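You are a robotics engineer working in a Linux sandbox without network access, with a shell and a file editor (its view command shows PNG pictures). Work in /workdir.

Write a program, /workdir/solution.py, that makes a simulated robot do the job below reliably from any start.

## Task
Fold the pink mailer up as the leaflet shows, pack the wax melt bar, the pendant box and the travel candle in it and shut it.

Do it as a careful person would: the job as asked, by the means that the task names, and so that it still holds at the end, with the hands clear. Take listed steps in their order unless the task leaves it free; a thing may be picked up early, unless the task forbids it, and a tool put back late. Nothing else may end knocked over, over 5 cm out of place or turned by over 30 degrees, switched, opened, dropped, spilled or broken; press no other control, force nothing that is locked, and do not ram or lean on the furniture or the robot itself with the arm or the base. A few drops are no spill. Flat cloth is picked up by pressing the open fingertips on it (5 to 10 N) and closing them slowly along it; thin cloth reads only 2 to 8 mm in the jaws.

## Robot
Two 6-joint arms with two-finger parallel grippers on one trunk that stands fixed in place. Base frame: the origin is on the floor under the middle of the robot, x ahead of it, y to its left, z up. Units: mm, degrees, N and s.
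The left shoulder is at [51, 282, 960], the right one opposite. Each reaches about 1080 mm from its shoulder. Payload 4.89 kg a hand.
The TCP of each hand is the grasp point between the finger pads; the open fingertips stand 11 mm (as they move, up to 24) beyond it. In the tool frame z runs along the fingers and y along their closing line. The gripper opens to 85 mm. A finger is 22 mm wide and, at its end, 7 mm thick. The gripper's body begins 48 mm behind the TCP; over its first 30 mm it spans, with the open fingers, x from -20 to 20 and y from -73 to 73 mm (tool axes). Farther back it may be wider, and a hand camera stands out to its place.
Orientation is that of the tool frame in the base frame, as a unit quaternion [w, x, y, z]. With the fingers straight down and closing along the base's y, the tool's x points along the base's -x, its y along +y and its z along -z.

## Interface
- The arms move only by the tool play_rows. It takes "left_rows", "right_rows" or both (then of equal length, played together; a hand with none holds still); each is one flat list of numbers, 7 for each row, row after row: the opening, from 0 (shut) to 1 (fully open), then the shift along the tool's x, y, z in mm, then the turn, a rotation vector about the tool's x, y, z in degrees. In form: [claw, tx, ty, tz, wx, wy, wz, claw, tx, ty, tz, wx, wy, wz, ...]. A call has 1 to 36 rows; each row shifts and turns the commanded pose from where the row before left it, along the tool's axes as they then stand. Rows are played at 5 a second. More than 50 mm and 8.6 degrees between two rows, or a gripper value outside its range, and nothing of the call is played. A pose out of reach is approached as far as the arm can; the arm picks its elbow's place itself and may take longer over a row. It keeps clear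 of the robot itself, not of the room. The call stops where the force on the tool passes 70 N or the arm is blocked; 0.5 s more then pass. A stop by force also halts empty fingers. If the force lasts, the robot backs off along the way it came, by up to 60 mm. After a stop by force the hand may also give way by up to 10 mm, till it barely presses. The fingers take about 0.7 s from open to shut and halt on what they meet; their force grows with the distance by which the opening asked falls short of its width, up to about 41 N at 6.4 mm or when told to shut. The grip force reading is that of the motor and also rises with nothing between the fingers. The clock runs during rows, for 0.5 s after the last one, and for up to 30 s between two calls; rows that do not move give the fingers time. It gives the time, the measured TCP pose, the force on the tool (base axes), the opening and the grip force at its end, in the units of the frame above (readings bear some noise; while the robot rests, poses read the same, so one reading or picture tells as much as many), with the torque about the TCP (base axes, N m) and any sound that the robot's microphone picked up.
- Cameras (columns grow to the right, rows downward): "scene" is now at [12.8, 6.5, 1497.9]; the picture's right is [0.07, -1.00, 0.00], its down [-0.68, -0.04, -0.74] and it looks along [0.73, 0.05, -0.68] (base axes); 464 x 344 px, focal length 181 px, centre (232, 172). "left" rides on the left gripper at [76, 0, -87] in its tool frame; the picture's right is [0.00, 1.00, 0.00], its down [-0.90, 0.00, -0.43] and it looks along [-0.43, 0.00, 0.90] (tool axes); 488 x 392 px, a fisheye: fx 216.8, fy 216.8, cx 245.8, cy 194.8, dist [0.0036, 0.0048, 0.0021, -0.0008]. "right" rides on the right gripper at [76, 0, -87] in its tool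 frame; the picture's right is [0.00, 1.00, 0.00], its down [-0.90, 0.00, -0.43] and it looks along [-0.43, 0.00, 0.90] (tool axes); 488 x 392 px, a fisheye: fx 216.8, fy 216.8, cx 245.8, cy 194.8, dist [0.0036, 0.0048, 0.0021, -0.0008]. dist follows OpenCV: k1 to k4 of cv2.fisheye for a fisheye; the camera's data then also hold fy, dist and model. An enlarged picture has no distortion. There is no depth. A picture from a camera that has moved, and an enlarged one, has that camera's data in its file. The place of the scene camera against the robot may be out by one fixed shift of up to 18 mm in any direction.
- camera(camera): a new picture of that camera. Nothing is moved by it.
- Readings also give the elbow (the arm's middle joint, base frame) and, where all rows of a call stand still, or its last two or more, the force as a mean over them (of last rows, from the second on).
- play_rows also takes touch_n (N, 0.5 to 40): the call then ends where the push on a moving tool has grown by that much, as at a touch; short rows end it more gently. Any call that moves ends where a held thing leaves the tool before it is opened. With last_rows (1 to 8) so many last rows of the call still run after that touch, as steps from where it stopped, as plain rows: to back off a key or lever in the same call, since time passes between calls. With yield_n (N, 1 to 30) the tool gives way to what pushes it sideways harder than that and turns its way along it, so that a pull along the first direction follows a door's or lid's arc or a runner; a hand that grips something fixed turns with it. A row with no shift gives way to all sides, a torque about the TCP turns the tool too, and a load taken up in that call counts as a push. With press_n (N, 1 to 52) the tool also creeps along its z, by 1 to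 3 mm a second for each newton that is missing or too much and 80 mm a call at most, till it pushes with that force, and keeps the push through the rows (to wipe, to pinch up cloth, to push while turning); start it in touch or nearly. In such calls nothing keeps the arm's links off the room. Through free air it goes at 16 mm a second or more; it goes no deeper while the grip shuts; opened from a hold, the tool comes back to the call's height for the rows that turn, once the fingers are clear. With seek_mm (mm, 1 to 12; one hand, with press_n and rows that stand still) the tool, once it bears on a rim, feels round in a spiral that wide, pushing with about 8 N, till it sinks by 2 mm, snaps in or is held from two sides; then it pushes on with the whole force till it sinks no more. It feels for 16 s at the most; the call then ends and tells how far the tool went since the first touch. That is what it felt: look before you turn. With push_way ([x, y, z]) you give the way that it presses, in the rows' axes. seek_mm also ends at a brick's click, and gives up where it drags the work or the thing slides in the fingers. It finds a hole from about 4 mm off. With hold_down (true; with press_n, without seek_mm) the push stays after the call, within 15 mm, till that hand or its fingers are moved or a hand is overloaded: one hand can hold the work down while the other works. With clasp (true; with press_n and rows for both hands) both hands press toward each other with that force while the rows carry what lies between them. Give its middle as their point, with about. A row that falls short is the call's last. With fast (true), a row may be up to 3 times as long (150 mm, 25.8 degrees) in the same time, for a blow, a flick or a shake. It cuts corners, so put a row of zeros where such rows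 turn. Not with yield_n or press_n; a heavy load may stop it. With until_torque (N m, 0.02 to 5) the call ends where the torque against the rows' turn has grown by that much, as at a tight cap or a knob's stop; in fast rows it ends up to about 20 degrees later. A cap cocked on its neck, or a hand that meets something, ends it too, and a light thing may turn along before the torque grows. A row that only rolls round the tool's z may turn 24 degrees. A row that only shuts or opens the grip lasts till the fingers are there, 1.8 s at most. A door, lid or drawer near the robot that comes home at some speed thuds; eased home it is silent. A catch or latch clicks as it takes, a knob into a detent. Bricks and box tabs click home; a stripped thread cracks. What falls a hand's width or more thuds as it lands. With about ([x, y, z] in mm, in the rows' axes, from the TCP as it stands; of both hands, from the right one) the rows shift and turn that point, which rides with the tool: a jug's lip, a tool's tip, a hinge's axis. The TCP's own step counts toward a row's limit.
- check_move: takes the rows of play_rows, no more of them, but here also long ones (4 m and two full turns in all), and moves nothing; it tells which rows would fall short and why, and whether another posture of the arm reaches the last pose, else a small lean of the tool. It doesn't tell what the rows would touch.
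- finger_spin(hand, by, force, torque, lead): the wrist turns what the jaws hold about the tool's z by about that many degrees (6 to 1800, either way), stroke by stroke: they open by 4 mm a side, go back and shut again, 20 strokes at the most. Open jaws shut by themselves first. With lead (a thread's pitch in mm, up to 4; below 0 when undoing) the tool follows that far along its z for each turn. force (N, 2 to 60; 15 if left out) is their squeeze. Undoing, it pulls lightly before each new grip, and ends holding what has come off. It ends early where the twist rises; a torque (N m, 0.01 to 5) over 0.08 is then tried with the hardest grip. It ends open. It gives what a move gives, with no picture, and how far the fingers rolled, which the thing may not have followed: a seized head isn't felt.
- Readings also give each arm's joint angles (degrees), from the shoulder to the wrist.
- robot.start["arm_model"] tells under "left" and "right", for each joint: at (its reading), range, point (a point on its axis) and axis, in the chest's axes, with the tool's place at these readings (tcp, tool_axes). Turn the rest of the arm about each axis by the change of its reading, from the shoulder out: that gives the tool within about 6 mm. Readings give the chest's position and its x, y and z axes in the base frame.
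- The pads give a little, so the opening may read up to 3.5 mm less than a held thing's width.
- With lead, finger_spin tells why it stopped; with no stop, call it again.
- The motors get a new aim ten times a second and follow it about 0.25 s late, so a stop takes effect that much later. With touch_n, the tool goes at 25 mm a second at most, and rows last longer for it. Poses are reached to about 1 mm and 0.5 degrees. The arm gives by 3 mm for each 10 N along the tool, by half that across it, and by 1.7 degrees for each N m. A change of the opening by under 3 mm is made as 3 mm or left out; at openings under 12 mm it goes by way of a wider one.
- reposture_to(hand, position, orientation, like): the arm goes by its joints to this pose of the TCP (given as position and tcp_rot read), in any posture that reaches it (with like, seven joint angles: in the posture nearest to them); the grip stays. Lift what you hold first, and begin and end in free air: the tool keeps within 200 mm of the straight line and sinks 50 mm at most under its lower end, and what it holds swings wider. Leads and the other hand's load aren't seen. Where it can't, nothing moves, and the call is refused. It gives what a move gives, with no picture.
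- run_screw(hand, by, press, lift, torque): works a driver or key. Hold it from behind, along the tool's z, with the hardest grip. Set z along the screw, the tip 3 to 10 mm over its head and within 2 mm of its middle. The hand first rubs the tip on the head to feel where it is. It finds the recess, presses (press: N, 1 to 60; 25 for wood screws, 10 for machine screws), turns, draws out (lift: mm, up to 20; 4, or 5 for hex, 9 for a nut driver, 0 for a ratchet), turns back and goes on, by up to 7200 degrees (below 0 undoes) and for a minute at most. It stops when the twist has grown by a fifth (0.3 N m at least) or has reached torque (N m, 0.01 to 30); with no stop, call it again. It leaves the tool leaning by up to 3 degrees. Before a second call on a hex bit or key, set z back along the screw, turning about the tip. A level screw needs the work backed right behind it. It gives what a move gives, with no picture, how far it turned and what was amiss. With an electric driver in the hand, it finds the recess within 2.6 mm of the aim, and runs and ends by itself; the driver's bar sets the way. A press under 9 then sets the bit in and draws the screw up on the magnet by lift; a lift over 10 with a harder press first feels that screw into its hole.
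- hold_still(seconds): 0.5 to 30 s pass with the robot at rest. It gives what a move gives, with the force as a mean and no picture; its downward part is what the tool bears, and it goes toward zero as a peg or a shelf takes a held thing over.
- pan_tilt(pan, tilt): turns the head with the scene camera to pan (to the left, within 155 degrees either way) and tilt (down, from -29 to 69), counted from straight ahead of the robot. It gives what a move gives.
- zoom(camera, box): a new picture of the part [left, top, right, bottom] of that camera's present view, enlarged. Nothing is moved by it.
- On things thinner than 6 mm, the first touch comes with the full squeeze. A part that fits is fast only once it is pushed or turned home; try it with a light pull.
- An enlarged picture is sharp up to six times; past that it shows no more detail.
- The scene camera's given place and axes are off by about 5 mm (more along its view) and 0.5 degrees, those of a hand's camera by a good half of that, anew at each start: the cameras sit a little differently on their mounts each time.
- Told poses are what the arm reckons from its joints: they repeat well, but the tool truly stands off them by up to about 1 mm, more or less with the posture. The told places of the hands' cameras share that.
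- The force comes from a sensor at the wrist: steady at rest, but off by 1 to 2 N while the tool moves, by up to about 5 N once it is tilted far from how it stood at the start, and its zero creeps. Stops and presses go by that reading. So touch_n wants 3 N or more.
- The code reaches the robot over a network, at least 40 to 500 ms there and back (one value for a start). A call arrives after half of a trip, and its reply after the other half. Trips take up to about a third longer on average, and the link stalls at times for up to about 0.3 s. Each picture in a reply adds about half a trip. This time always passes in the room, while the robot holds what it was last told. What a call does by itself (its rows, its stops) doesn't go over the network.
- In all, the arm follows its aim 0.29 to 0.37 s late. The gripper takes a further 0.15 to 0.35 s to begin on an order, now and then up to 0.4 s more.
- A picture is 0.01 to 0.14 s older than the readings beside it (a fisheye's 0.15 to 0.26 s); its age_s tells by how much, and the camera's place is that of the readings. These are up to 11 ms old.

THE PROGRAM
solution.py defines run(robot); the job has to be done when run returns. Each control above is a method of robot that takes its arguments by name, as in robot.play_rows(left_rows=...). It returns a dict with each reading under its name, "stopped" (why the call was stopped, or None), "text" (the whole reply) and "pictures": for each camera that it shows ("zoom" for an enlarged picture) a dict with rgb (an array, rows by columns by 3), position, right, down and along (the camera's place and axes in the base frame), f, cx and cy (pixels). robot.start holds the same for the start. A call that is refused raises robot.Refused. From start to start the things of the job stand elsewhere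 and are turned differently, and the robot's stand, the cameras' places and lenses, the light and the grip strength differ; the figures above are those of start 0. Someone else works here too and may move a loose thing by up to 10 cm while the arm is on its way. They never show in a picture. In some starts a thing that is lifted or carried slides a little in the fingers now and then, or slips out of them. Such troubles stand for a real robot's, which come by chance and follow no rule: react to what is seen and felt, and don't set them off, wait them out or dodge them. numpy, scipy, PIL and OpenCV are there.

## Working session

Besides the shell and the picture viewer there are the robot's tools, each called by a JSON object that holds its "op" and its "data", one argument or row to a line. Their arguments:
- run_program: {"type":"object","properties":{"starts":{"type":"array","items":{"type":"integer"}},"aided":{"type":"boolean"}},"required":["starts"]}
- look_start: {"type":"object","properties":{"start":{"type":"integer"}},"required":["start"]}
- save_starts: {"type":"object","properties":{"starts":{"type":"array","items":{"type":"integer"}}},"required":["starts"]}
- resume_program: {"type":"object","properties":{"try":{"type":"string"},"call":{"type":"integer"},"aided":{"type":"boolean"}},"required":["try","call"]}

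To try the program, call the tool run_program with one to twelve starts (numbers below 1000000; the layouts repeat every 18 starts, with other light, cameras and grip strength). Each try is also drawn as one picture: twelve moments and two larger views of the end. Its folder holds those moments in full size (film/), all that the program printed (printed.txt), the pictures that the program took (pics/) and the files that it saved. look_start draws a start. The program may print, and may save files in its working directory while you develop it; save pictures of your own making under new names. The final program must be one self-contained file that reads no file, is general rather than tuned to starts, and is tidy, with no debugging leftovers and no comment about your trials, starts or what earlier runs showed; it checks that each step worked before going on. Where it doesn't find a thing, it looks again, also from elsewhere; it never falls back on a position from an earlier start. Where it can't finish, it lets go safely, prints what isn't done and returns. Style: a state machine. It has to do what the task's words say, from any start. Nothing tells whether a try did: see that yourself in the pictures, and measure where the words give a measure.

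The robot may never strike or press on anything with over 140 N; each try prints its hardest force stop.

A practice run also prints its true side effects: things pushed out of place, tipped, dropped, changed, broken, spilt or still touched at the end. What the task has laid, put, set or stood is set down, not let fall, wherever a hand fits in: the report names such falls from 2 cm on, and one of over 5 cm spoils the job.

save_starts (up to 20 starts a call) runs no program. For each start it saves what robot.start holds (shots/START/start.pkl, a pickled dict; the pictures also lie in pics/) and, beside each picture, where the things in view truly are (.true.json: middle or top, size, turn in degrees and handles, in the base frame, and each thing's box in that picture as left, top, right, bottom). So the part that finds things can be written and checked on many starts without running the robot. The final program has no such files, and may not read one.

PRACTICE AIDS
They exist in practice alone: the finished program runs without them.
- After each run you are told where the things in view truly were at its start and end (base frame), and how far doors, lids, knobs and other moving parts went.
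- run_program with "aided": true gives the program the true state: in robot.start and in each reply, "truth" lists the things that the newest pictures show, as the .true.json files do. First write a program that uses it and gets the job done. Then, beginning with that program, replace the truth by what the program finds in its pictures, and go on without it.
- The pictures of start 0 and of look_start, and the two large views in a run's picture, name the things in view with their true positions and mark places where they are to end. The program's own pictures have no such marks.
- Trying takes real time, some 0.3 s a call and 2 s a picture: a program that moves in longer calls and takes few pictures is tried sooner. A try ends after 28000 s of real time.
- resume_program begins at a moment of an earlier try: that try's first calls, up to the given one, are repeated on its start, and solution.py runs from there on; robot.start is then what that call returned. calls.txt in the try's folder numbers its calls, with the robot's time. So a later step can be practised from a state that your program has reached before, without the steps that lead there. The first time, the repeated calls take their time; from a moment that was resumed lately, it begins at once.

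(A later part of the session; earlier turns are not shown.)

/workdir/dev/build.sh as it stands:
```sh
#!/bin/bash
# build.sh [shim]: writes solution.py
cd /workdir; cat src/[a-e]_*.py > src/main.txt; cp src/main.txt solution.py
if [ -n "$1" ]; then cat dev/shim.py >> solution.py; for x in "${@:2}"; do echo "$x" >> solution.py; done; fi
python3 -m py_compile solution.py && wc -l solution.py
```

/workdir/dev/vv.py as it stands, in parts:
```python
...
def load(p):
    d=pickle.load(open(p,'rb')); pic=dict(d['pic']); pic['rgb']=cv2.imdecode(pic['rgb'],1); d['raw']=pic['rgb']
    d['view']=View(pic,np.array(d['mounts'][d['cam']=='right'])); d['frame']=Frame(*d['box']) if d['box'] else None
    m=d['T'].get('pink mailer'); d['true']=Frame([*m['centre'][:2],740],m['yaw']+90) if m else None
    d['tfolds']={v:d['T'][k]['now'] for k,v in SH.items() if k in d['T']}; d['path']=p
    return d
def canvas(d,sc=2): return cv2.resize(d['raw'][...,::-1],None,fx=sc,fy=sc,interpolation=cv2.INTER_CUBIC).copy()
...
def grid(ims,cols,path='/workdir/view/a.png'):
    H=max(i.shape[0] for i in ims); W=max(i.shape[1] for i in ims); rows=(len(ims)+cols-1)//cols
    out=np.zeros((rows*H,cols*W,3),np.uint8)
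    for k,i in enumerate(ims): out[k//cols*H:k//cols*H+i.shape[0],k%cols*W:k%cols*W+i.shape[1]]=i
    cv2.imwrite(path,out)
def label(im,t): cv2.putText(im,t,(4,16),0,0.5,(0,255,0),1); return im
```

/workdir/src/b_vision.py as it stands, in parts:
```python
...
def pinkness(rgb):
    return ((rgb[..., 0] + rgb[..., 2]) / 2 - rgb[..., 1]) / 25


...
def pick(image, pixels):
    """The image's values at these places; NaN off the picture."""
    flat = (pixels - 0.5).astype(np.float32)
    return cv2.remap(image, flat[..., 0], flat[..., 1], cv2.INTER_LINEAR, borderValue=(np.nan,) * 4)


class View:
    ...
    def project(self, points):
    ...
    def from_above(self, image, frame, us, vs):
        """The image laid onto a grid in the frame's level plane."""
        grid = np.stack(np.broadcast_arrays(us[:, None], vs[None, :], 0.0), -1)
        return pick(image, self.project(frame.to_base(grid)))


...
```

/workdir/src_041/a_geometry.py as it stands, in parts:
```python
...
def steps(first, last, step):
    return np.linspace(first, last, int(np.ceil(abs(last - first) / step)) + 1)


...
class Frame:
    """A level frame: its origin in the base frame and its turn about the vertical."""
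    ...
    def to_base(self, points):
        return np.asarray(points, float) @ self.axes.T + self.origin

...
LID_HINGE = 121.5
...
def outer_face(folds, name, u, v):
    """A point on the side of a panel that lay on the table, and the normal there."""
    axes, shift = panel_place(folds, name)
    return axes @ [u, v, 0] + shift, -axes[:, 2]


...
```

```bash
cd /workdir; cat src/e_job.py | tail -n +331
```

```text
        place = self.find_item(item)
        for _ in range(3):
            if place is None:
                return False
            frame, around = self.plan_grasp(item, place)
            place = self.spot_nearby(item, frame, around)
            if place and np.linalg.norm(place.origin - frame.origin) < 15:
                break
        else:
            return False
        frame, around = self.plan_grasp(item, place)
        right.move(frame, around.backed(35), pace=20)
        if not right.move(frame, around.backed(5), pace=4, touch_n=6):
            right.lower(13, 3.5, pace=1.2)
        # The fingers stop on the tray, on the table beside it, on its rim, or on a thing.
        stop = frame.pose_to_local(right.measured()).point[2] - around.point[2]
        if stop > 8.5:
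            self.make_room(item, frame, around)
            return False
        grasp = gripping(item, 0, 0, max(min(stop, 0), stop + 0.8 - item.held_at), around.axes)
        right.move(frame, grasp.opened(around.opening))
        right.grip(grasp.opening)
        right.stay(2)
        right.carrying = right.holds(item.width)
        if right.carrying:
            right.move(BASE, right.aim.backed(34), pace=10)
        if not right.carrying:
            right.grip(around.opening)
            right.move(frame, around.backed(HOVER))
        return right.carrying

    def make_room(self, item, frame, around):
        """If the thing lies where it was aimed at, it is slid away from what stopped a finger."""
        right = self.right
        unloaded = right.reading("torque")
        right.stay(6, press_n=6)
        stopped_side = np.sign((right.reading("torque") - unloaded) @ frame.axes[:, 0])
        place = self.spot_nearby(item, frame, around)
        if place and np.linalg.norm(place.origin - frame.origin) < 6:
            on_top = touching(item.height * Z, Z, around.axes)
            right.move(frame, on_top.backed(50), on_top.backed(8), pace=20)
            right.lower(16, 3.5)
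            right.stay(3, press_n=6)
            right.move(frame, right.here(frame).shifted(v=-18 * stopped_side), pace=3, press_n=6)
            right.move(BASE, right.aim.backed(HOVER), pace=20)

    def offset_in_hand(self, item, pose):
        """How far the thing sits off the middle of the grip along the fingers' width."""
        foot = self.box.shifted(*pose.backed(-tip_reach(pose.opening)).point).shifted(z=-item.held_at)
        place = spot(self.right.look(self.box, pose), item, (foot, 30, 5))
        return foot.to_local(place.origin)[0] if place else 0.0

    def lay_in(self, item):
        """The knuckles fit between the side walls only near the middle, so things are set down there."""
        right, box = self.right, self.box
        axes = tool_axes(self.lean)
        start = right.here(box)
        beside = gripping(item, 0, -230, 36, axes)
        right.move(box, start.shifted(v=min(0, -250 - start.point[1])), beside, pace=30)
        if right.carrying:
            u = 3 - self.offset_in_hand(item, beside)
            v = item.end * 16 if item.end else (self.inner_edge(BAR) + self.inner_edge(PENDANT)) / 2
            entry, rest = gripping(item, u, ENTRY, CARD, axes), gripping(item, u, v, CARD, axes)
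            right.carrying = right.holds(item.width)
        if right.carrying:
            right.move(box, beside.shifted(v=30, z=52), entry.shifted(z=85), pace=25)
        if right.carrying:
            way_down = entry.shifted(z=30), rest.shifted(z=24), rest.shifted(z=16)
            if not right.move(box, *way_down, pace=5, touch_n=6):
                right.lower(22, 3.5)
            if right.carrying and right.here(box).point[2] > rest.point[2] + 35:
                right.move(box, entry.shifted(z=85), beside.shifted(v=30, z=52), pace=15)
                return False
            right.carrying = False
            right.grip((item.width + 8) / JAWS)
            self.leave_box()
        else:
            right.move(BASE, right.aim.shifted(z=100))
        return self.seen_in_box(item) or f"take the {item.name}"

    def leave_box(self):
        right = self.right
        risen = right.here(self.box).shifted(z=22)
        centred = risen.shifted(v=ENTRY - risen.point[1])
        right.move(self.box, risen, centred, pace=10)
        right.move(self.box, centred.shifted(-10, 0, 70), centred.shifted(-10, -30, 130), pace=25)

    def seen_in_box(self, item):
        """Note where this thing and those before it lie in the box; tell whether it is there."""
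        view = self.inspect(RIGHT)
        for other in ITEMS[:ITEMS.index(item) + 1]:
            place = spot(view, other, (self.box.shifted(z=CARD), 35, 70))
            if place:
                self.places[other.name] = place
        return place is not None

    def inner_edge(self, item):
        """The v of the side that a thing in the box turns to the middle."""
        place = self.places[item.name]
        askew = np.radians(wrap(place.yaw - self.box.yaw, 180))
        return self.box.to_local(place.origin)[1] - item.end * item.width / 2 / np.cos(askew)

    def push_aside(self, item):
        right, axes = self.right, tool_axes(4)
        wanted, further = ROOM - item.width, 1.0
        for _ in range(3):
            box = self.box
            u = box.to_local(self.places[item.name].origin)[0]
            entry = tips_at(u, ENTRY, 40, axes)
            behind = tips_at(u, self.inner_edge(item) - item.end * (PAD + 5), 14.5, axes)
            right.move(box, entry.shifted(-10, -30, 120), entry.shifted(-10, 0, 60), entry,
                       behind.shifted(z=20), pace=25)
            right.move(box, behind, pace=4, touch_n=5)
            right.move(box, tips_at(u, item.end * (wanted + further - PAD), 14.5, axes), pace=3)
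            right.move(box, right.here(box).shifted(v=-item.end * 4))
            self.leave_box()
            if not self.seen_in_box(item):
                break
            short = wanted - item.end * self.inner_edge(item)
            if short < 1.5:
                return True
            further += min(short, 2.5)
        return False

    # -- shutting --

    def fold_wing(self, side):
        arm, box = self.arms[side], self.box
        first = wing_stroke(side, -25)
        arm.move(box, parked(side), first.shifted(-50, side * 90, 60), first.shifted(0, side * 60, 40))
        arm.move(box, first, pace=15)
        arm.move(box, *(wing_stroke(side, angle) for angle in steps(-25, 160, 5)))
        arm.wait(SETTING_TIME)
        arm.move(box, *(wing_stroke(side, angle) for angle in steps(160, 75, 7.5)))
        arm.move(box, wing_stroke(side, 75).shifted(-10, side * 50, 40), pace=15)
        self.folds["wing", side] = 93
        return self.stands(self.inspect(side), ("wing", side), 60, 125)

    def change_rim_hand(self):
        if not self.hold_rim(RIGHT):
            self.release_rim(RIGHT)
            return False
        self.release_rim(LEFT)
        return True

    def fold_tuck(self):
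        """As the flap is folded, the lid is bent back so that it comes to rest wide open."""
        left, box = self.left, self.box
        lid, tuck = self.folds["lid"], self.folds.get("tuck", 0)
        first = tuck_pinch(lid, tuck).opened(0.6)
        left.move(box, parked(LEFT).shifted(z=60), first.backed(55).shifted(-40, 80), first.backed(55))
        left.move(box, first, pace=15)
        left.grip(0)
        pinched = left.holds_card()
        if pinched:
            bent_back = LID_AT_REST - 12 - (lid - LID_AT_REST) / 2
            left.move(box, *map(tuck_pinch, np.linspace(lid, bent_back, 25), np.linspace(tuck, 118, 25)))
            left.wait(SETTING_TIME)
            left.move(box, *map(tuck_pinch, np.linspace(bent_back, -20, 11), np.linspace(118, 68, 11)))
            self.folds.update({"lid": LID_AT_REST, "tuck": 66})
        left.grip(0.5)
        left.move(BASE, left.aim.backed(50), pace=15)
        return pinched

    def shut_lid(self):
        left, box = self.left, self.box
        angles = np.concatenate([steps(LID_AT_REST, 63, 2), steps(64, 98, 1.5)])
        stroke = [lid_stroke(angle) for angle in angles if angle > self.folds["lid"] - 6]
        left.move(box, stroke[0].shifted(-20, 0, 45), stroke[0].shifted(z=15))
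        left.move(box, *stroke)
        left.wait(SETTING_TIME)
        left.move(box, lid_stroke(93).shifted(z=15), pace=3)
        left.move(box, lid_stroke(93).shifted(z=190), pace=15)
        if self.lid_is_shut():
            return True
        # A lid that has sprung far open has missed the front wall with its flap.
        return False if self.folds["lid"] > 62 else FOLD_TUCK

    def lid_is_shut(self):
        """Seen level with the rim, a lid that is not shut stands out above it."""
        level = tips_at(0, 200, 118, tool_axes(75, 90, -90))
        view = self.left.look(self.box, level.shifted(z=130), level)
        self.left.move(self.box, tips_at(-20, 180, 250, tool_axes(20, 90, -90), 0.5))
        angles = steps(-20, 86, 1)
        edge = [outer_face({"back": 90, "lid": angle}, "lid", LID_HINGE + 90, 80)[0] for angle in angles]
        self.folds["lid"] = min(angles[view.shows_pink(self.box, edge)], default=90)
        return self.folds["lid"] == 90

    def clear_hands(self):
        self.release_rim(RIGHT)
        self.right.wait(3)
        if self.lid_is_shut():
            return True
        self.hold_rim(RIGHT)
        return SHUT_LID if self.folds["lid"] > 62 else FOLD_TUCK

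    def let_go(self):
        """Set down what is carried, open the hands and draw them back."""
        for arm in self.arms.values():
            with suppress(Blocked, arm.robot.Refused):
                if arm.carrying:
                    arm.lower(120, 4, pace=4)
                arm.carrying = False
                arm.grip(min(1.0, arm.measured().opening + 0.2))
                arm.move(BASE, arm.aim.backed(90), pace=10)


# ---------------------------------------------------------------------------------------------
# The state machine
# ---------------------------------------------------------------------------------------------

def state(name, action, *arguments):
    return State(name, action, arguments)


def side_wall_states(side):
    return [state(f"roll the {NAMES[side]} side wall over", Job.roll_side_wall, side),
            state(f"lock the {NAMES[side]} side wall", Job.lock_side_wall, side)]


def item_states(item):
    states = [state(f"take the {item.name}", Job.take, item),
              state(f"lay the {item.name} in", Job.lay_in, item)]
    return states + [state(f"push the {item.name} aside", Job.push_aside, item)] * bool(item.end)


State = namedtuple("State", "name action arguments")
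STATES = [
    state(FIND, Job.find_blank),
    state("find the table's edge", Job.find_edge),
    state("draw the blank near", Job.draw_blank, 20),
    state("calibrate the cameras", Job.calibrate),
    state("draw the blank to the table's edge", Job.draw_blank, 4),
    state("fold the back wall", Job.fold_back_wall),
    state("fold the front wall", Job.fold_front_wall),
    state("fold the left back ear", Job.fold_back_ear, LEFT),
    state("fold the left front ear", Job.fold_front_ear, LEFT),
    state("pass the front wall to the left hand", Job.take_over, LEFT),
    state("fold the right back ear", Job.fold_back_ear, RIGHT),
    state("fold the right front ear", Job.fold_front_ear, RIGHT),
    *side_wall_states(RIGHT),
    state("pass the front wall to the right hand", Job.take_over, RIGHT),
    *side_wall_states(LEFT),
    state("set the box on the table", Job.set_on_table),
    *(each for item in ITEMS for each in item_states(item)),
    state("fold the right wing", Job.fold_wing, RIGHT),
    state("pass the rim to the right hand", Job.change_rim_hand),
    state("fold the left wing", Job.fold_wing, LEFT),
    state(FOLD_TUCK, Job.fold_tuck),
    state(SHUT_LID, Job.shut_lid),
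    state("clear the hands", Job.clear_hands),
]
TRIES = 6


def run(robot):
    job = Job(robot)
    names = [name for name, *_ in STATES]
    failures = Counter()
    index = 0
    while index < len(STATES):
        name, action, arguments = STATES[index]
        try:
            outcome = action(job, *arguments)
        except (Blocked, robot.Refused) as trouble:
            print(f"Could not {name}: {trouble}")
            break
        if outcome and not isinstance(outcome, str):
            index += 1
            continue
        failures[name] += 1
        print(f"Did not manage to {name} (try {failures[name]}).")
        if failures[name] >= TRIES:
            break
        index = names.index(outcome or name)
    if index < len(STATES):
        job.let_go()
        print("Not done: " + "; ".join(names[index:]) + ".")
    else:
        print("The mailer is folded, packed and shut.")
```

```bash
cd /workdir; ls runs/041_start75 | tr '\n' ' '; echo; grep -n '==' runs/041_start75/log.txt | tail -8; sed -n 160,166p runs/041_start75/calls.txt | cut -c1-150; cat dev/s.sh; cat dev/vv.py; cat /tmp/e2.py
```

```text
calls.txt film film.png log.txt pics printed.txt s000.pkl s002.pkl s004.pkl s013.pkl s027.pkl s029.pkl s048.pkl s058.pkl s067.pkl s076.pkl s082.pkl s091.pkl s100.pkl s108.pkl s118.pkl s124.pkl s132.pkl s142.pkl s153.pkl s163.pkl s173.pkl s183.pkl solution.py v002.pkl v004.pkl v006.pkl v013.pkl v015.pkl v017.pkl v019.pkl v022.pkl v024.pkl v026.pkl v029.pkl v048.pkl v058.pkl v067.pkl v076.pkl v091.pkl v100.pkl v118.pkl v142.pkl v145.pkl v153.pkl v155.pkl v158.pkl v165.pkl v168.pkl v175.pkl v178.pkl v185.pkl v188.pkl 
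174:== pass the front wall to the right hand (after call 118)
182:== roll the left side wall over (after call 124)
192:== lock the left side wall (after call 132)
205:== set the box on the table (after call 142)
221:== take the wax melt bar (after call 153)
237:== take the wax melt bar (after call 163)
253:== take the wax melt bar (after call 173)
269:== take the wax melt bar (after call 183)
160 445.2 s play_rows
161 447.4 s play_rows
162 448.3 s play_rows
163 449.4 s play_rows
164 453.1 s play_rows
165 453.2 s camera
166 453.6 s check_move
#!/bin/bash
# s.sh RUN 'state regex' : compact log of one state
sed -n "/^== $2/,/^=> $2/p" /workdir/runs/$1/log.txt | sed -E 's/play_rows //; s/ +/ /g; s/\[ /[/g; s/the commanded pose now.*//; s/the force on the tool changed by as much as was asked/touch/' | cut -c1-${3:-170}
import sys,pickle,cv2,numpy as np,glob
sys.path.insert(0,'/workdir')
exec(open('/workdir/src/a_geometry.py').read()+open('/workdir/src/b_vision.py').read()+open('/workdir/src/c_items.py').read()+open('/workdir/src/d_arm.py').read()+open('/workdir/src/e_job.py').read())
np.set_printoptions(precision=1,suppress=True,linewidth=200)
SH = {'left front ear':('front ear',1),'right front ear':('front ear',-1),'left back ear':('back ear',1),'right back ear':('back ear',-1),'front wall':'front','back wall':'back','left outer wall':('outer',1),'right outer wall':('outer',-1),'left wall top':('top',1),'right wall top':('top',-1),'left inner wall':('inner',1),'right inner wall':('inner',-1),'lid':'lid','left lid wing':('wing',1),'right lid wing':('wing',-1),'tuck flap':'tuck'}
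def load(p):
    d=pickle.load(open(p,'rb')); pic=dict(d['pic']); pic['rgb']=cv2.imdecode(pic['rgb'],1); d['raw']=pic['rgb']
    d['view']=View(pic,np.array(d['mounts'][d['cam']=='right'])); d['frame']=Frame(*d['box']) if d['box'] else None
    m=d['T'].get('pink mailer'); d['true']=Frame([*m['centre'][:2],740],m['yaw']+90) if m else None
    d['tfolds']={v:d['T'][k]['now'] for k,v in SH.items() if k in d['T']}; d['path']=p
    return d
def canvas(d,sc=2): return cv2.resize(d['raw'][...,::-1],None,fx=sc,fy=sc,interpolation=cv2.INTER_CUBIC).copy()
def dots(im,px,col,sc=2):
    for x,y in px*sc:
        if 0<=x<im.shape[1] and 0<=y<im.shape[0]: im[int(y),int(x)]=col
def grid(ims,cols,path='/workdir/view/a.png'):
    H=max(i.shape[0] for i in ims); W=max(i.shape[1] for i in ims); rows=(len(ims)+cols-1)//cols
    out=np.zeros((rows*H,cols*W,3),np.uint8)
    for k,i in enumerate(ims): out[k//cols*H:k//cols*H+i.shape[0],k%cols*W:k%cols*W+i.shape[1]]=i
    cv2.imwrite(path,out)
def label(im,t): cv2.putText(im,t,(4,16),0,0.5,(0,255,0),1); return im
exec(open('/workdir/dev/vv.py').read())
def fe(view,height,dbg=False):
    us, vs = np.arange(-300.0, 10), np.arange(-300.0, 301, 3)
    best = (-1.0, None); prof=[]
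    for yaw in steps(-15, 15, 0.25):
        frame = Frame([*view.eye[:2], height], yaw)
        plan = view.from_above(view.rgb, frame, us, vs)
        bare = np.maximum(pinkness(plan[4:]), pinkness(plan[:-4])) < 0.5
        step = np.where(bare[..., None], np.log((plan[4:] + 10) / (plan[:-4] + 10)).clip(-0.5, 0.5), 0)
        strength = np.linalg.norm(step.sum(1), axis=1) / np.maximum(bare.sum(1), len(vs) / 2)
        prof.append(strength)
        if strength.max() > best[0]:
            best = (strength.max(), frame.shifted(u=us[2 + strength.argmax()]))
    P=np.array(prof).max(0); x=view.eye[0]+us[2:-2]
    return best[1], best[0], P[np.abs(x-604)>25].max(), x[np.abs(x-604)>25][P[np.abs(x-604)>25].argmax()]
for r in ['040_start5','040_start10','040_start13','040_start16','040_start17','040_start11']:
    ps=sorted(glob.glob(f'/workdir/runs/{r}/v*.pkl'))
    d=load(ps[1]); v=d['view']
    e,s,o,ox=fe(v,d['frame'].origin[2]); 
    v.mount=np.array(load(ps[-1])['mounts'][0])
    e2,s2,o2,_=fe(v,740)
    print(r,e.origin,e.yaw,round(s,2),'other',round(o,2),round(ox),'| cal',e2.origin,e2.yaw,round(s2,2), v.mount)
```

```bash
cd /workdir; dev/build.sh shim "OPT.update(first='take the wax melt bar',resume='/workdir/runs/041_start75/s163.pkl')"; dev/s.sh 041_start75 'take the wax' 200 | head -34
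```

```text
1405 solution.py
== take the wax melt bar (after call 153)
 154 439s r 14r tips[129.8 -339.9 229.2] F[-0.1 1. 0.6] gap 84.8 grip 0 | melt[197. -261. 12.]-81t0 box[112. -270. 12.]-88t0 candle[28. -278. 12.]-78t0
 155 439s camera | melt[197. -261. 12.]-81t0 box[112. -270. 12.]-88t0 candle[28. -278. 12.]-78t0
 search [886. -92. 743.4] -78 score 0.89
 align [890.8 -90.9 743.4] -81.1 moved [4.9 1.1 0. ] share 0.83
 156 439s check_move | melt[197. -261. 12.]-81t0 box[112. -270. 12.]-88t0 candle[28. -278. 12.]-78t0 every row is in reach
 157 444s r 15r tips[194.8 -261.3 93.7] F[0. 0.5 0.7] gap 66.9 grip 0 | melt[197. -261. 12.]-81t0 box[112. -270. 12.]-88t0 candle[28. -278. 12.]-78t0
 158 444s camera | melt[197. -261. 12.]-81t0 box[112. -270. 12.]-88t0 candle[28. -278. 12.]-78t0
 search [890.8 -90.9 743.4] 99 score 0.89
 align [892. -89.2 742.9] 99.0 moved [1.2 1.6 -0.5] share 0.75
 159 444s check_move | melt[197. -261. 12.]-81t0 box[112. -270. 12.]-88t0 candle[28. -278. 12.]-78t0 every row is in reach
 160 445s r 3r tips[195.9 -258.9 38.8] F[0.1 0.6 0.8] gap 66.9 grip 0 | melt[176. -283. 12.]-81t0 box[112. -270. 12.]-88t0 candle[28. -278. 12.]-78t0
 161 447s r 8r tips[195.4 -259.1 20.4] F[0.9 0.8 1.2] gap 66.9 grip 0 touch_n=6 | melt[176. -284. 12.]-81t0 box[112. -270. 12.]-88t0 candle[28. -278. 12.]-78t0 stopped in row 8 (right hand): touch; 
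 162 448s r 1r tips[195.6 -259.1 20.6] F[0.3 0.8 0.8] gap 67.2 grip 0 | melt[176. -284. 12.]-81t0 box[112. -270. 12.]-88t0 candle[28. -278. 12.]-78t0
 163 449s r 2r tips[196.3 -260.3 93.4] F[0. 0.5 -0.2] gap 66.9 grip 0 | melt[176. -284. 12.]-81t0 box[112. -270. 12.]-88t0 candle[28. -278. 12.]-78t0
=> take the wax melt bar: False 449s real 677 melt[176. -284. 12.]-81t0 box[112. -270. 12.]-88t0 candle[28. -278. 12.]-78t0 box [695. 170.] 0 z742 t0 err [0.7 0.3 -0.6] 0.1
== take the wax melt bar (after call 163)
 164 453s r 15r tips[128.9 -340.8 229.4] F[0.3 1.1 -0.1] gap 84.8 grip 0 | melt[176. -284. 12.]-81t0 box[112. -270. 12.]-88t0 candle[28. -278. 12.]-78t0
 165 453s camera | melt[176. -284. 12.]-81t0 box[112. -270. 12.]-88t0 candle[28. -278. 12.]-78t0
 search [866. -114.5 743.4] -78 score 0.89
 align [869.4 -113.2 743.5] -80.3 moved [3.4 1.3 0.1] share 0.86
 166 453s check_move | melt[176. -284. 12.]-81t0 box[112. -270. 12.]-88t0 candle[28. -278. 12.]-78t0 every row is in reach
 167 457s r 15r tips[173.7 -283.7 93.7] F[0.2 0.3 1.2] gap 66.9 grip 0 | melt[176. -284. 12.]-81t0 box[112. -270. 12.]-88t0 candle[28. -278. 12.]-78t0
 168 457s camera | melt[176. -284. 12.]-81t0 box[112. -270. 12.]-88t0 candle[28. -278. 12.]-78t0
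 search [869.8 -115.6 743.4] 100 score 0.87
 align [870.6 -112.8 742.9] 99.2 moved [0.8 2.8 -0.5] share 0.73
 169 457s check_move | melt[176. -284. 12.]-81t0 box[112. -270. 12.]-88t0 candle[28. -278. 12.]-78t0 every row is in reach
 170 459s r 3r tips[174.4 -282.9 39. ] F[0.5 0.5 0.4] gap 66.9 grip 0 | melt[176. -284. 12.]-81t0 box[112. -270. 12.]-88t0 candle[28. -278. 12.]-78t0
 171 461s r 8r tips[174.2 -283.3 20.3] F[0.8 0.5 0.8] gap 66.9 grip 0 touch_n=6 | melt[176. -284. 12.]-81t0 box[112. -270. 12.]-88t0 candle[28. -278. 12.]-78t0 stopped in row 8 (right hand): touch; 
 172 462s r 1r tips[174.3 -283.3 20.3] F[0.6 0.7 0.4] gap 66.9 grip 0 | melt[176. -284. 12.]-81t0 box[112. -270. 12.]-88t0 candle[28. -278. 12.]-78t0
 173 463s r 2r tips[174.5 -282.8 94.7] F[0.4 0.3 0. ] gap 66.9 grip 0 | melt[176. -284. 12.]-81t0 box[112. -270. 12.]-88t0 candle[28. -278. 12.]-78t0
=> take the wax melt bar: False 463s real 697 melt[176. -284. 12.]-81t0 box[112. -270. 12.]-88t0 candle[28. -278. 12.]-78t0 box [695. 170.] 0 z742 t0 err [0.7 0.3 -0.6] 0.1
== take the wax melt bar (after call 173)
 174 467s r 15r tips[129.8 -339.8 228.9] F[0.2 0.9 -0.1] gap 84.8 grip 0 | melt[175. -284. 12.]-81t0 box[111. -270. 12.]-88t0 candle[27. -278. 12.]-78t0
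```

{"op": "resume_program", "data": {
  "try": "041_start75",
  "call": 163,
  "aided": true
}}

```text
start 75: the program ran to its end; ended at 795 s after 152 calls; force stops 0; side effects: none; picture: runs/042_start75/film.png
truly, at the start (base frame, mm): pink mailer middle [744.0, 253.0, 741.0], turned -103.0 degrees; wax melt bar middle [892.0, -91.0, 752.0], turned -81.0 degrees; pink mailer inside top [748.0, 252.0, 743.0], turned -103.0 degrees; pendant box middle [807.0, -100.0, 752.0], turned -88.0 degrees; travel candle middle [723.0, -108.0, 752.0], turned -78.0 degrees; pink mailer front wall middle [658.0, 272.0, 741.0], turned to 0.0 degrees (shut 90.0, open 0.0); pink mailer left front ear middle [684.0, 383.0, 741.0], turned to -0.0 degrees (shut 90.0, open 0.0); pink mailer right front ear middle [634.0, 161.0, 741.0], turned to -0.0 degrees (shut 90.0, open 0.0); pink mailer left outer wall middle [772.0, 377.0, 741.0], turned to -0.0 degrees (shut 90.0, open 0.0); pink mailer right outer wall middle [716.0, 129.0, 741.0], turned to -0.0 degrees (shut 90.0, open 0.0); pink mailer left wall top middle [780.0, 414.0, 741.0], turned to 0.0 degrees (shut 90.0, open 0.0); pink mailer right wall top middle [708.0, 92.0, 741.0], turned to 0.0 degrees (shut 90.0, open 0.0); order tray middle [807.0, -100.0, 745.0], turned -84.0 degrees; pink mailer left inner wall middle [788.0, 450.0, 741.0], turned to 0.0 degrees (shut 90.0, open 0.0); pink mailer back wall middle [830.0, 234.0, 741.0], turned to -0.0 degrees (shut 90.0, open 0.0); pink mailer right inner wall middle [700.0, 56.0, 741.0], turned to 0.0 degrees (shut 90.0, open 0.0)
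truly, at the end (base frame, mm): pink mailer middle [697.0, 171.0, 741.0], turned -90.0 degrees; pink mailer right wall top middle [697.0, 80.0, 810.0], turned to 87.4 degrees (shut 90.0, open 0.0); pink mailer right outer wall middle [697.0, 77.0, 776.0], turned to 89.6 degrees (shut 90.0, open 0.0); pink mailer right lid wing middle [699.0, 91.0, 782.0], turned to 95.0 degrees (shut 90.0, open 0.0); pink mailer right inner wall middle [697.0, 84.0, 776.0], turned to 92.0 degrees (shut 90.0, open 0.0); pink mailer left wall top middle [697.0, 261.0, 810.0], turned to 86.6 degrees (shut 90.0, open 0.0); pink mailer left outer wall middle [697.0, 264.0, 776.0], turned to 89.6 degrees (shut 90.0, open 0.0); pink mailer left inner wall middle [697.0, 257.0, 776.0], turned to 92.8 degrees (shut 90.0, open 0.0); order tray middle [809.0, -99.0, 745.0], turned -84.0 degrees; pink mailer lid middle [698.0, 171.0, 807.0], turned to 91.4 degrees (shut 90.0, open 0.0); pink mailer front wall middle [643.0, 171.0, 775.0], turned to 89.3 degrees (shut 90.0, open 0.0)
truly, parts that move: pink mailer front wall turns from 90 (shut) to 0 (open) degrees: 0 at the start, -3 to 90 on the way, 89.3 at the end; pink mailer left front ear turns from 90 (shut) to 0 (open) degrees: -0 at the start, -0 to 154.8 on the way, 89.5 at the end; pink mailer right front ear turns from 90 (shut) to 0 (open) degrees: -0 at the start, -0 to 154.8 on the way, 89.6 at the end; pink mailer left outer wall turns from 90 (shut) to 0 (open) degrees: -0 at the start, -0 to 90.4 on the way, 89.6 at the end; pink mailer right outer wall turns from 90 (shut) to 0 (open) degrees: -0 at the start, -0 to 90.4 on the way, 89.6 at the end; pink mailer left wall top turns from 90 (shut) to 0 (open) degrees: 0 at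 the start, 0 to 99.4 on the way, 86.6 at the end; pink mailer right wall top turns from 90 (shut) to 0 (open) degrees: 0 at the start, 0 to 99.4 on the way, 87.4 at the end; pink mailer left inner wall turns from 90 (shut) to 0 (open) degrees: 0 at the start, 0 to 108.8 on the way, 92.8 at the end
Did not manage to take the wax melt bar (try 1).
The mailer is folded, packed and shut.
```

```bash
cd /workdir; dev/s.sh 042_start75 'take the wax' 200 | sed -E 's/candle\[[^]]*\][^ ]*//' | head -42; dev/s.sh 042_start75 'shut the lid' 120 | tail -9;  dev/s.sh 042_start75 'clear' 120; ls runs/042_start75/v*; grep align runs/042_start75/log.txt | awk '{print $NF}' | tr '\n' ' '
```

```text
== take the wax melt bar (after call 163)
 164 453s r 15r tips[128.9 -340.9 229.6] F[0.3 1.1 -0.1] gap 84.8 grip 0 | melt[176. -284. 12.]-81t0 box[112. -270. 12.]-88t0 
 165 453s camera | melt[176. -284. 12.]-81t0 box[112. -270. 12.]-88t0 
 search [866. -114.5 743.4] -78 score 0.89
 align [869.7 -113.1 743.5] -80.4 moved [3.7 1.4 0.1] share 0.83
 166 453s check_move | melt[176. -284. 12.]-81t0 box[112. -270. 12.]-88t0  every row is in reach
 167 458s r 15r tips[174.1 -283.4 93.9] F[0. 0. 1.] gap 66.9 grip 0 | melt[176. -284. 12.]-81t0 box[112. -270. 12.]-88t0 
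 168 458s camera | melt[176. -284. 12.]-81t0 box[112. -270. 12.]-88t0 
 search [870.1 -115.5 743.4] 100 score 0.87
 align [870.7 -112.3 742.9] 99.3 moved [0.6 3.2 -0.5] share 0.77
 169 458s check_move | melt[176. -284. 12.]-81t0 box[112. -270. 12.]-88t0  every row is in reach
 170 459s r 3r tips[174.8 -282.7 38.5] F[0.4 0.8 0.5] gap 66.9 grip 0 | melt[176. -284. 12.]-81t0 box[112. -270. 12.]-88t0 
 171 461s r 8r tips[174.2 -282.9 20.7] F[0.5 0.6 1. ] gap 67.2 grip 0 touch_n=6 | melt[176. -284. 12.]-81t0 box[112. -270. 12.]-88t0  stopped in row 8 (right hand): touch; 
 172 463s r 6r tips[173.9 -282.8 19.8] F[0.6 0.7 6.4] gap 67.5 grip 2 press_n=6 | melt[176. -284. 12.]-81t0 box[112. -270. 12.]-88t0 
 173 465s r 4r tips[174.8 -282. 92.9] F[0.6 0.4 -0.6] gap 66.9 grip 0 | melt[176. -284. 12.]-81t0 box[112. -270. 12.]-88t0 
 174 465s camera | melt[176. -284. 12.]-81t0 box[112. -270. 12.]-88t0 
 search [871.1 -114.8 743.4] 99 score 0.89
 align [870.9 -112.5 743. ] 99.3 moved [-0.3 2.2 -0.4] share 0.75
 175 467s r 4r tips[174.6 -283.3 28.3] F[0.3 0.6 0.6] gap 0.0 grip 27 | melt[176. -284. 12.]-81t0 box[112. -270. 12.]-88t0 
 176 470s r 11r tips[173.9 -282.7 20.1] F[0.2 0.6 0.3] gap 0.0 grip 27 touch_n=3.5 | melt[175. -283. 12.]-81t0 box[111. -270. 12.]-88t0  stopped in row 9 (right hand): touch;
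 177 471s r 3r tips[174.5 -282.6 20. ] F[-0.6 0.2 6.9] gap 0.0 grip 23 press_n=6 | melt[175. -283. 12.]-81t0 box[111. -270. 12.]-88t0 
 178 473s r 6r tips[191.7 -279.5 20. ] F[-2.1 -0.3 5.4] gap 0.0 grip 23 press_n=6 | melt[192. -281. 12.]-81t0 box[112. -269. 12.]-88t0 
 179 475s r 5r tips[192.5 -279.9 107. ] F[0. 0.7 -0.3] gap 0.0 grip 26 | melt[192. -281. 12.]-81t0 box[112. -269. 12.]-88t0 
=> take the wax melt bar: False 475s real 55 melt[192. -281. 12.]-81t0 box[112. -269. 12.]-88t0  box [696. 170.] 0 z742 t0 err [-0.3 0.3 -0.6] 0.1
== take the wax melt bar (after call 179)
 180 478s r 15r tips[129.7 -341. 230. ] F[0.7 0.3 -0.1] gap 85.1 grip 0 | melt[192. -281. 12.]-81t0 box[112. -269. 12.]-88t0 
 181 478s camera | melt[192. -281. 12.]-81t0 box[112. -269. 12.]-88t0 
 search [883.5 -112. 743.4] -78 score 0.87
 align [887.3 -109.7 743.5] -81.2 moved [3.8 2.3 0.1] share 0.88
 182 478s check_move | melt[192. -281. 12.]-81t0 box[112. -269. 12.]-88t0  every row is in reach
 183 483s r 15r tips[192. -280.8 93.5] F[0.2 0.8 0.9] gap 67.2 grip 0 | melt[192. -281. 12.]-81t0 box[112. -269. 12.]-88t0 
 184 483s camera | melt[192. -281. 12.]-81t0 box[112. -269. 12.]-88t0 
 search [887.7 -112.2 743.4] 99 score 0.89
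 align [888.2 -109.4 742.9] 99.0 moved [0.6 2.8 -0.5] share 0.76
 185 483s check_move | melt[192. -281. 12.]-81t0 box[112. -269. 12.]-88t0  every row is in reach
 186 484s r 3r tips[192.6 -280.2 39.1] F[0.4 0.5 0.6] gap 67.2 grip 0 | melt[192. -281. 12.]-81t0 box[112. -269. 12.]-88t0 
 187 487s r 8r tips[192.5 -280.3 10. ] F[0.5 0.8 0.6] gap 67.2 grip 0 touch_n=6 | melt[192. -281. 12.]-81t0 box[112. -269. 12.]-88t0 
 188 489s r 11r tips[192.2 -279.4 4.9] F[0.9 0.5 1.1] gap 67.2 grip 0 touch_n=3.5 | melt[192. -281. 12.]-81t0 box[112. -269. 12.]-88t0  stopped in row 7 (right hand): touch; 
 189 490s r 1r tips[192.7 -280.9 11.4] F[0.1 0.5 0.3] gap 67.2 grip 0 | melt[192. -281. 12.]-81t0 box[112. -269. 12.]-88t0 
 190 492s r 1r tips[192.7 -280.9 5.3] F[0.4 1.2 0.3] gap 42.9 grip 19 | melt[193. -281. 12.]-81t0 box[112. -269. 12.]-88t0 
 191 493s r 2r tips[192.7 -280.8 5.4] F[0. 1.2 0.2] gap 42.9 grip 18 | melt[193. -281. 12.]-81t0 box[112. -269. 12.]-88t0 
 192 494s r 4r tips[192.7 -280.2 39.8] F[-0.1 0.4 -0.9] gap 42.9 grip 18 | melt[192. -280. 47.]-81t0 box[112. -269. 12.]-88t0 
 301 755s l 36r tips[-19.8 -0.1 104. ] F[-0.5 2.5 3.7] gap 43.5 grip 2 | LFE=90? RFE=90 LBE=90? RBE=90 F=90 B=89? LO=90?
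 302 761s l 27r tips[-49. 0.3 70.8] F[3.1 1.2 10.2] gap 43.5 grip 2 | LFE=90? RFE=90 LBE=90? RBE=90 F=89 B=89? LO=90? RO
 303 769s hold_still | LFE=90? RFE=90 LBE=90? RBE=90 F=89 B=89? LO=90? RO=90 LT=87 RT=87 LI=93? RI=92 lid=91 LW=95 RW=95
 304 771s l 7r tips[-53. 0.3 83.4] F[0.4 1.1 0.5] gap 42.4 grip 0 | LFE=90? RFE=90 LBE=90? RBE=90 F=89 B=89? LO=90? RO=9
 305 774s l 12r tips[-51.8 -0.1 260.7] F[0.5 1.1 0.3] gap 42.4 grip 0 | LFE=90? RFE=90 LBE=90? RBE=90 F=89 B=91 LO=90? R
 306 778s l 16r tips[-0.7 200.1 117.9] F[2.2 0.7 0.8] gap 0.0 grip 24 | LFE=90? RFE=90 LBE=90? RBE=90 F=89 B=91 LO=90? R
 307 778s camera | LFE=90? RFE=90 LBE=90? RBE=90 F=89 B=91 LO=90? RO=90 LT=87 RT=87 LI=93? RI=92 lid=91 LW=95? RW=95 T=8
 308 780s l 7r tips[-19.9 180.1 250.9] F[1.6 0.5 0.1] gap 43.2 grip 0 | LFE=90? RFE=90 LBE=90? RBE=90 F=89 B=91 LO=90? R
=> shut the lid: True 780s real 789 LFE=90? RFE=90 LBE=90? RBE=90 F=89 B=91 LO=90? RO=90 LT=87? RT=87 LI=93? RI=92 lid=9
== clear the hands (after call 308)
 309 782s r 5r tips[-15.2 -99.2 75. ] F[0.8 0.5 1.3] gap 51.2 grip 0 | LFE=90? RFE=90 LBE=90? RBE=90 F=89 B=91 LO=90? RO
 310 782s r 1r tips[-15.3 -98.3 81.2] F[0.8 -0.1 0.8] gap 51.2 grip 0 | LFE=90? RFE=90 LBE=90? RBE=90 F=89 B=91 LO=90? R
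 311 786s r 14r tips[-10.3 -200.1 199.7] F[0.8 0.7 0.8] gap 0.0 grip 27 | LFE=90 RFE=90 LBE=90? RBE=90 F=89? B=91? LO=90
 312 790s hold_still | LFE=90 RFE=90 LBE=90? RBE=90 F=89? B=91? LO=90 RO=90 LT=87 RT=87 LI=93 RI=92 lid=91? LW=95 RW=95 
 313 793s l 13r tips[0.5 200.1 118. ] F[2.3 0.1 0.7] gap 0.0 grip 26 | LFE=90 RFE=90 LBE=90 RBE=90? F=89? B=91? LO=90 RO
 314 793s camera | LFE=90 RFE=90 LBE=90 RBE=90? F=89? B=91? LO=90 RO=90 LT=87 RT=87 LI=93 RI=92 lid=91? LW=95 RW=95 T=88
 315 795s l 7r tips[-19.6 180.3 250.3] F[1.4 0.7 0.2] gap 42.4 grip 0 | LFE=90 RFE=90 LBE=90? RBE=90 F=89? B=91? LO=90 R
=> clear the hands: True 795s real 805 LFE=90 RFE=90 LBE=90? RBE=90 F=89? B=91? LO=90 RO=90 LT=87 RT=87 LI=93 RI=92 lid=
runs/042_start75/v165.pkl
runs/042_start75/v168.pkl
runs/042_start75/v174.pkl
runs/042_start75/v181.pkl
runs/042_start75/v184.pkl
runs/042_start75/v195.pkl
runs/042_start75/v203.pkl
runs/042_start75/v211.pkl
runs/042_start75/v213.pkl
runs/042_start75/v216.pkl
runs/042_start75/v227.pkl
runs/042_start75/v235.pkl
runs/042_start75/v243.pkl
runs/042_start75/v245.pkl
runs/042_start75/v248.pkl
runs/042_start75/v259.pkl
runs/042_start75/v267.pkl
runs/042_start75/v276.pkl
runs/042_start75/v291.pkl
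runs/042_start75/v307.pkl
runs/042_start75/v314.pkl
0.83 0.77 0.75 0.88 0.76 0.50 0.91 0.89 0.93 0.93 0.98 0.73 0.26 0.92 0.93 0.82 0.92 0.92 0.85 1.00 0.99 0.97 0.91 0.93 0.72 0.96 0.91 0.89 
```

View /workdir/runs/042_start75/film.png

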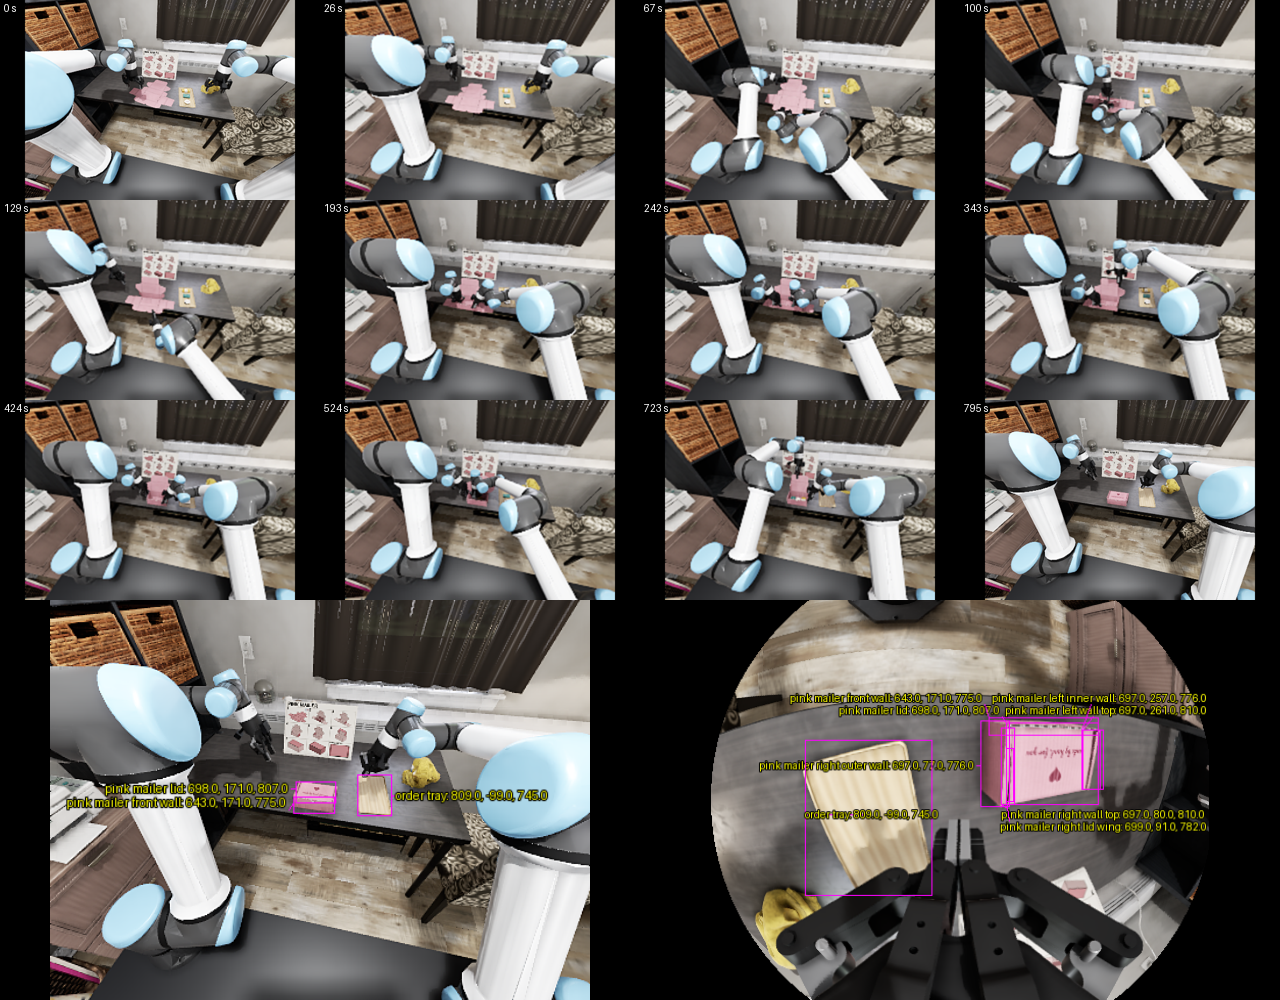

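```bash
cd /workdir; cat > /tmp/l1.py <<'E'
exec(open('/workdir/dev/vv.py').read())
ims=[]
for p in sys.argv[1:]:
    d=load(p); im=canvas(d); v=d['view']; b=d['frame']
    angles = steps(-20, 86, 1)
    edge = np.array([outer_face({"back": 90, "lid": angle}, "lid", LID_HINGE + 90, 80)[0] for angle in angles])
    px=v.project(b.to_base(edge))
    for x,y in px*2: cv2.circle(im,(int(x),int(y)),1,(0,255,0),-1)
    print(pick(pinkness(v.rgb),px[None])[0].round(1))
    ims.append(im)
grid(ims,2)
E
python3 /tmp/l1.py runs/042_start75/v307.pkl runs/042_start75/v314.pkl
```

```text
[-0.   0.   0.1  0.1  0.1  0.   0.   0.   0.   0.   0.   0.   0.   0.   0.   0.   0.   0.   0.   0.   0.   0.   0.   0.   0.   0.1  0.1  0.   0.   0.   0.   0.   0.   0.   0.   0.   0.   0.   0.
  0.   0.   0.   0.   0.1  0.1  0.1  0.1  0.1  0.1  0.1  0.1  0.1  0.1  0.1  0.1  0.1  0.   0.   0.   0.   0.   0.   0.1  0.1  0.   0.   0.1  0.1  0.   0.   0.   0.   0.1  0.1  0.1  0.1  0.1  0.1
  0.1  0.1  0.1  0.1  0.1  0.1  0.1  0.1  0.   0.   0.1  0.1  0.1  0.1  0.1  0.1  0.1  0.1  0.1  0.   0.  -0.  -0.  -0.  -0.  -0.  -0.  -0.  -0. ]
[ 0.1  0.1  0.1  0.1  0.   0.   0.   0.   0.   0.   0.   0.   0.   0.   0.   0.   0.   0.   0.   0.1  0.   0.   0.1  0.1  0.1  0.1  0.   0.   0.   0.   0.   0.   0.   0.   0.   0.   0.   0.   0.
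  0.   0.   0.   0.   0.1  0.1  0.1  0.1  0.1  0.1  0.1  0.1  0.1  0.1  0.1  0.1  0.   0.1  0.1  0.1  0.1  0.1  0.1  0.1  0.1  0.1  0.1  0.1  0.   0.   0.   0.1  0.2  0.2  0.2  0.1  0.1  0.1  0.1
  0.1  0.1  0.1  0.   0.   0.   0.   0.1  0.1  0.1  0.1  0.1  0.   0.  -0.   0.   0.  -0.  -0.  -0.  -0.  -0.  -0.  -0.  -0.  -0.  -0.  -0.  -0. ]
```

View /workdir/view/a.png

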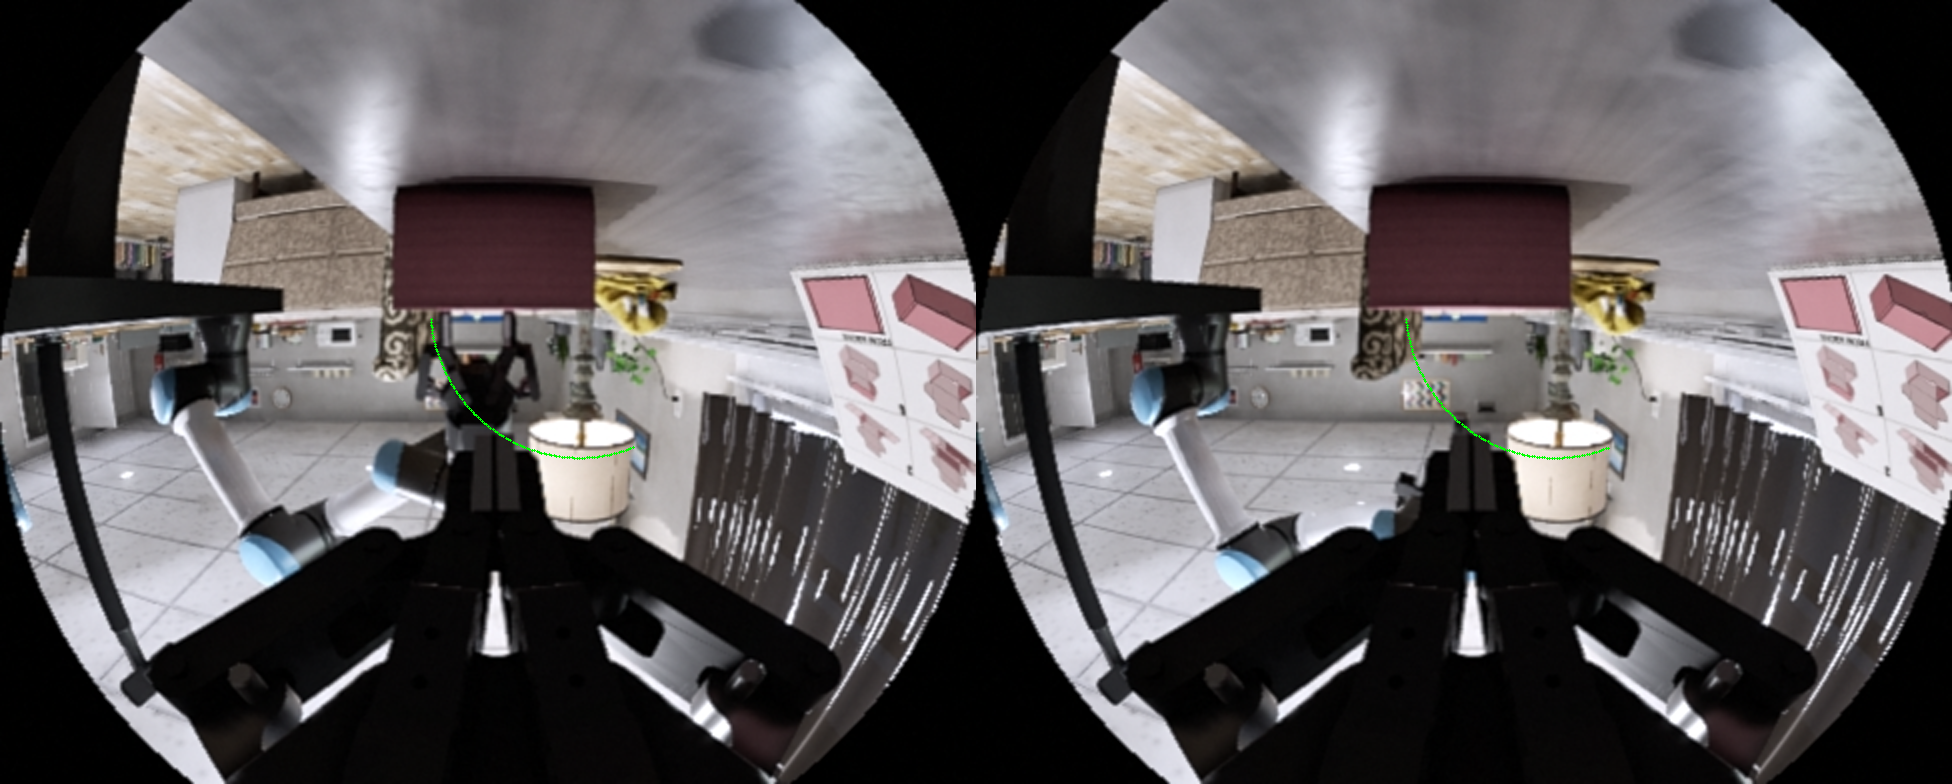

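```bash
cd /workdir; cat > /tmp/e3.py <<'E'
exec(open('/workdir/dev/vv.py').read())
ims=[]
for r in sorted(glob.glob('/workdir/runs/04[01]_start*')):
    ps=sorted(glob.glob(f'{r}/v*.pkl'))
    d=load(ps[1]); v=d['view']
    us, vs = np.arange(-300.0, 60,1.5), np.arange(-300.0, 301, 1.5)
    plan=v.from_above(v.rgb,Frame([*v.eye[:2],740],0),us,vs)
    im=np.nan_to_num(plan)[::-1,::-1,::-1].clip(0,255).astype(np.uint8).copy()
    ims.append(label(im,r[-9:]+f' {v.eye[0]:.0f}'))
grid(ims,4)
E
python3 /tmp/e3.py
```

```text
(no output)
```

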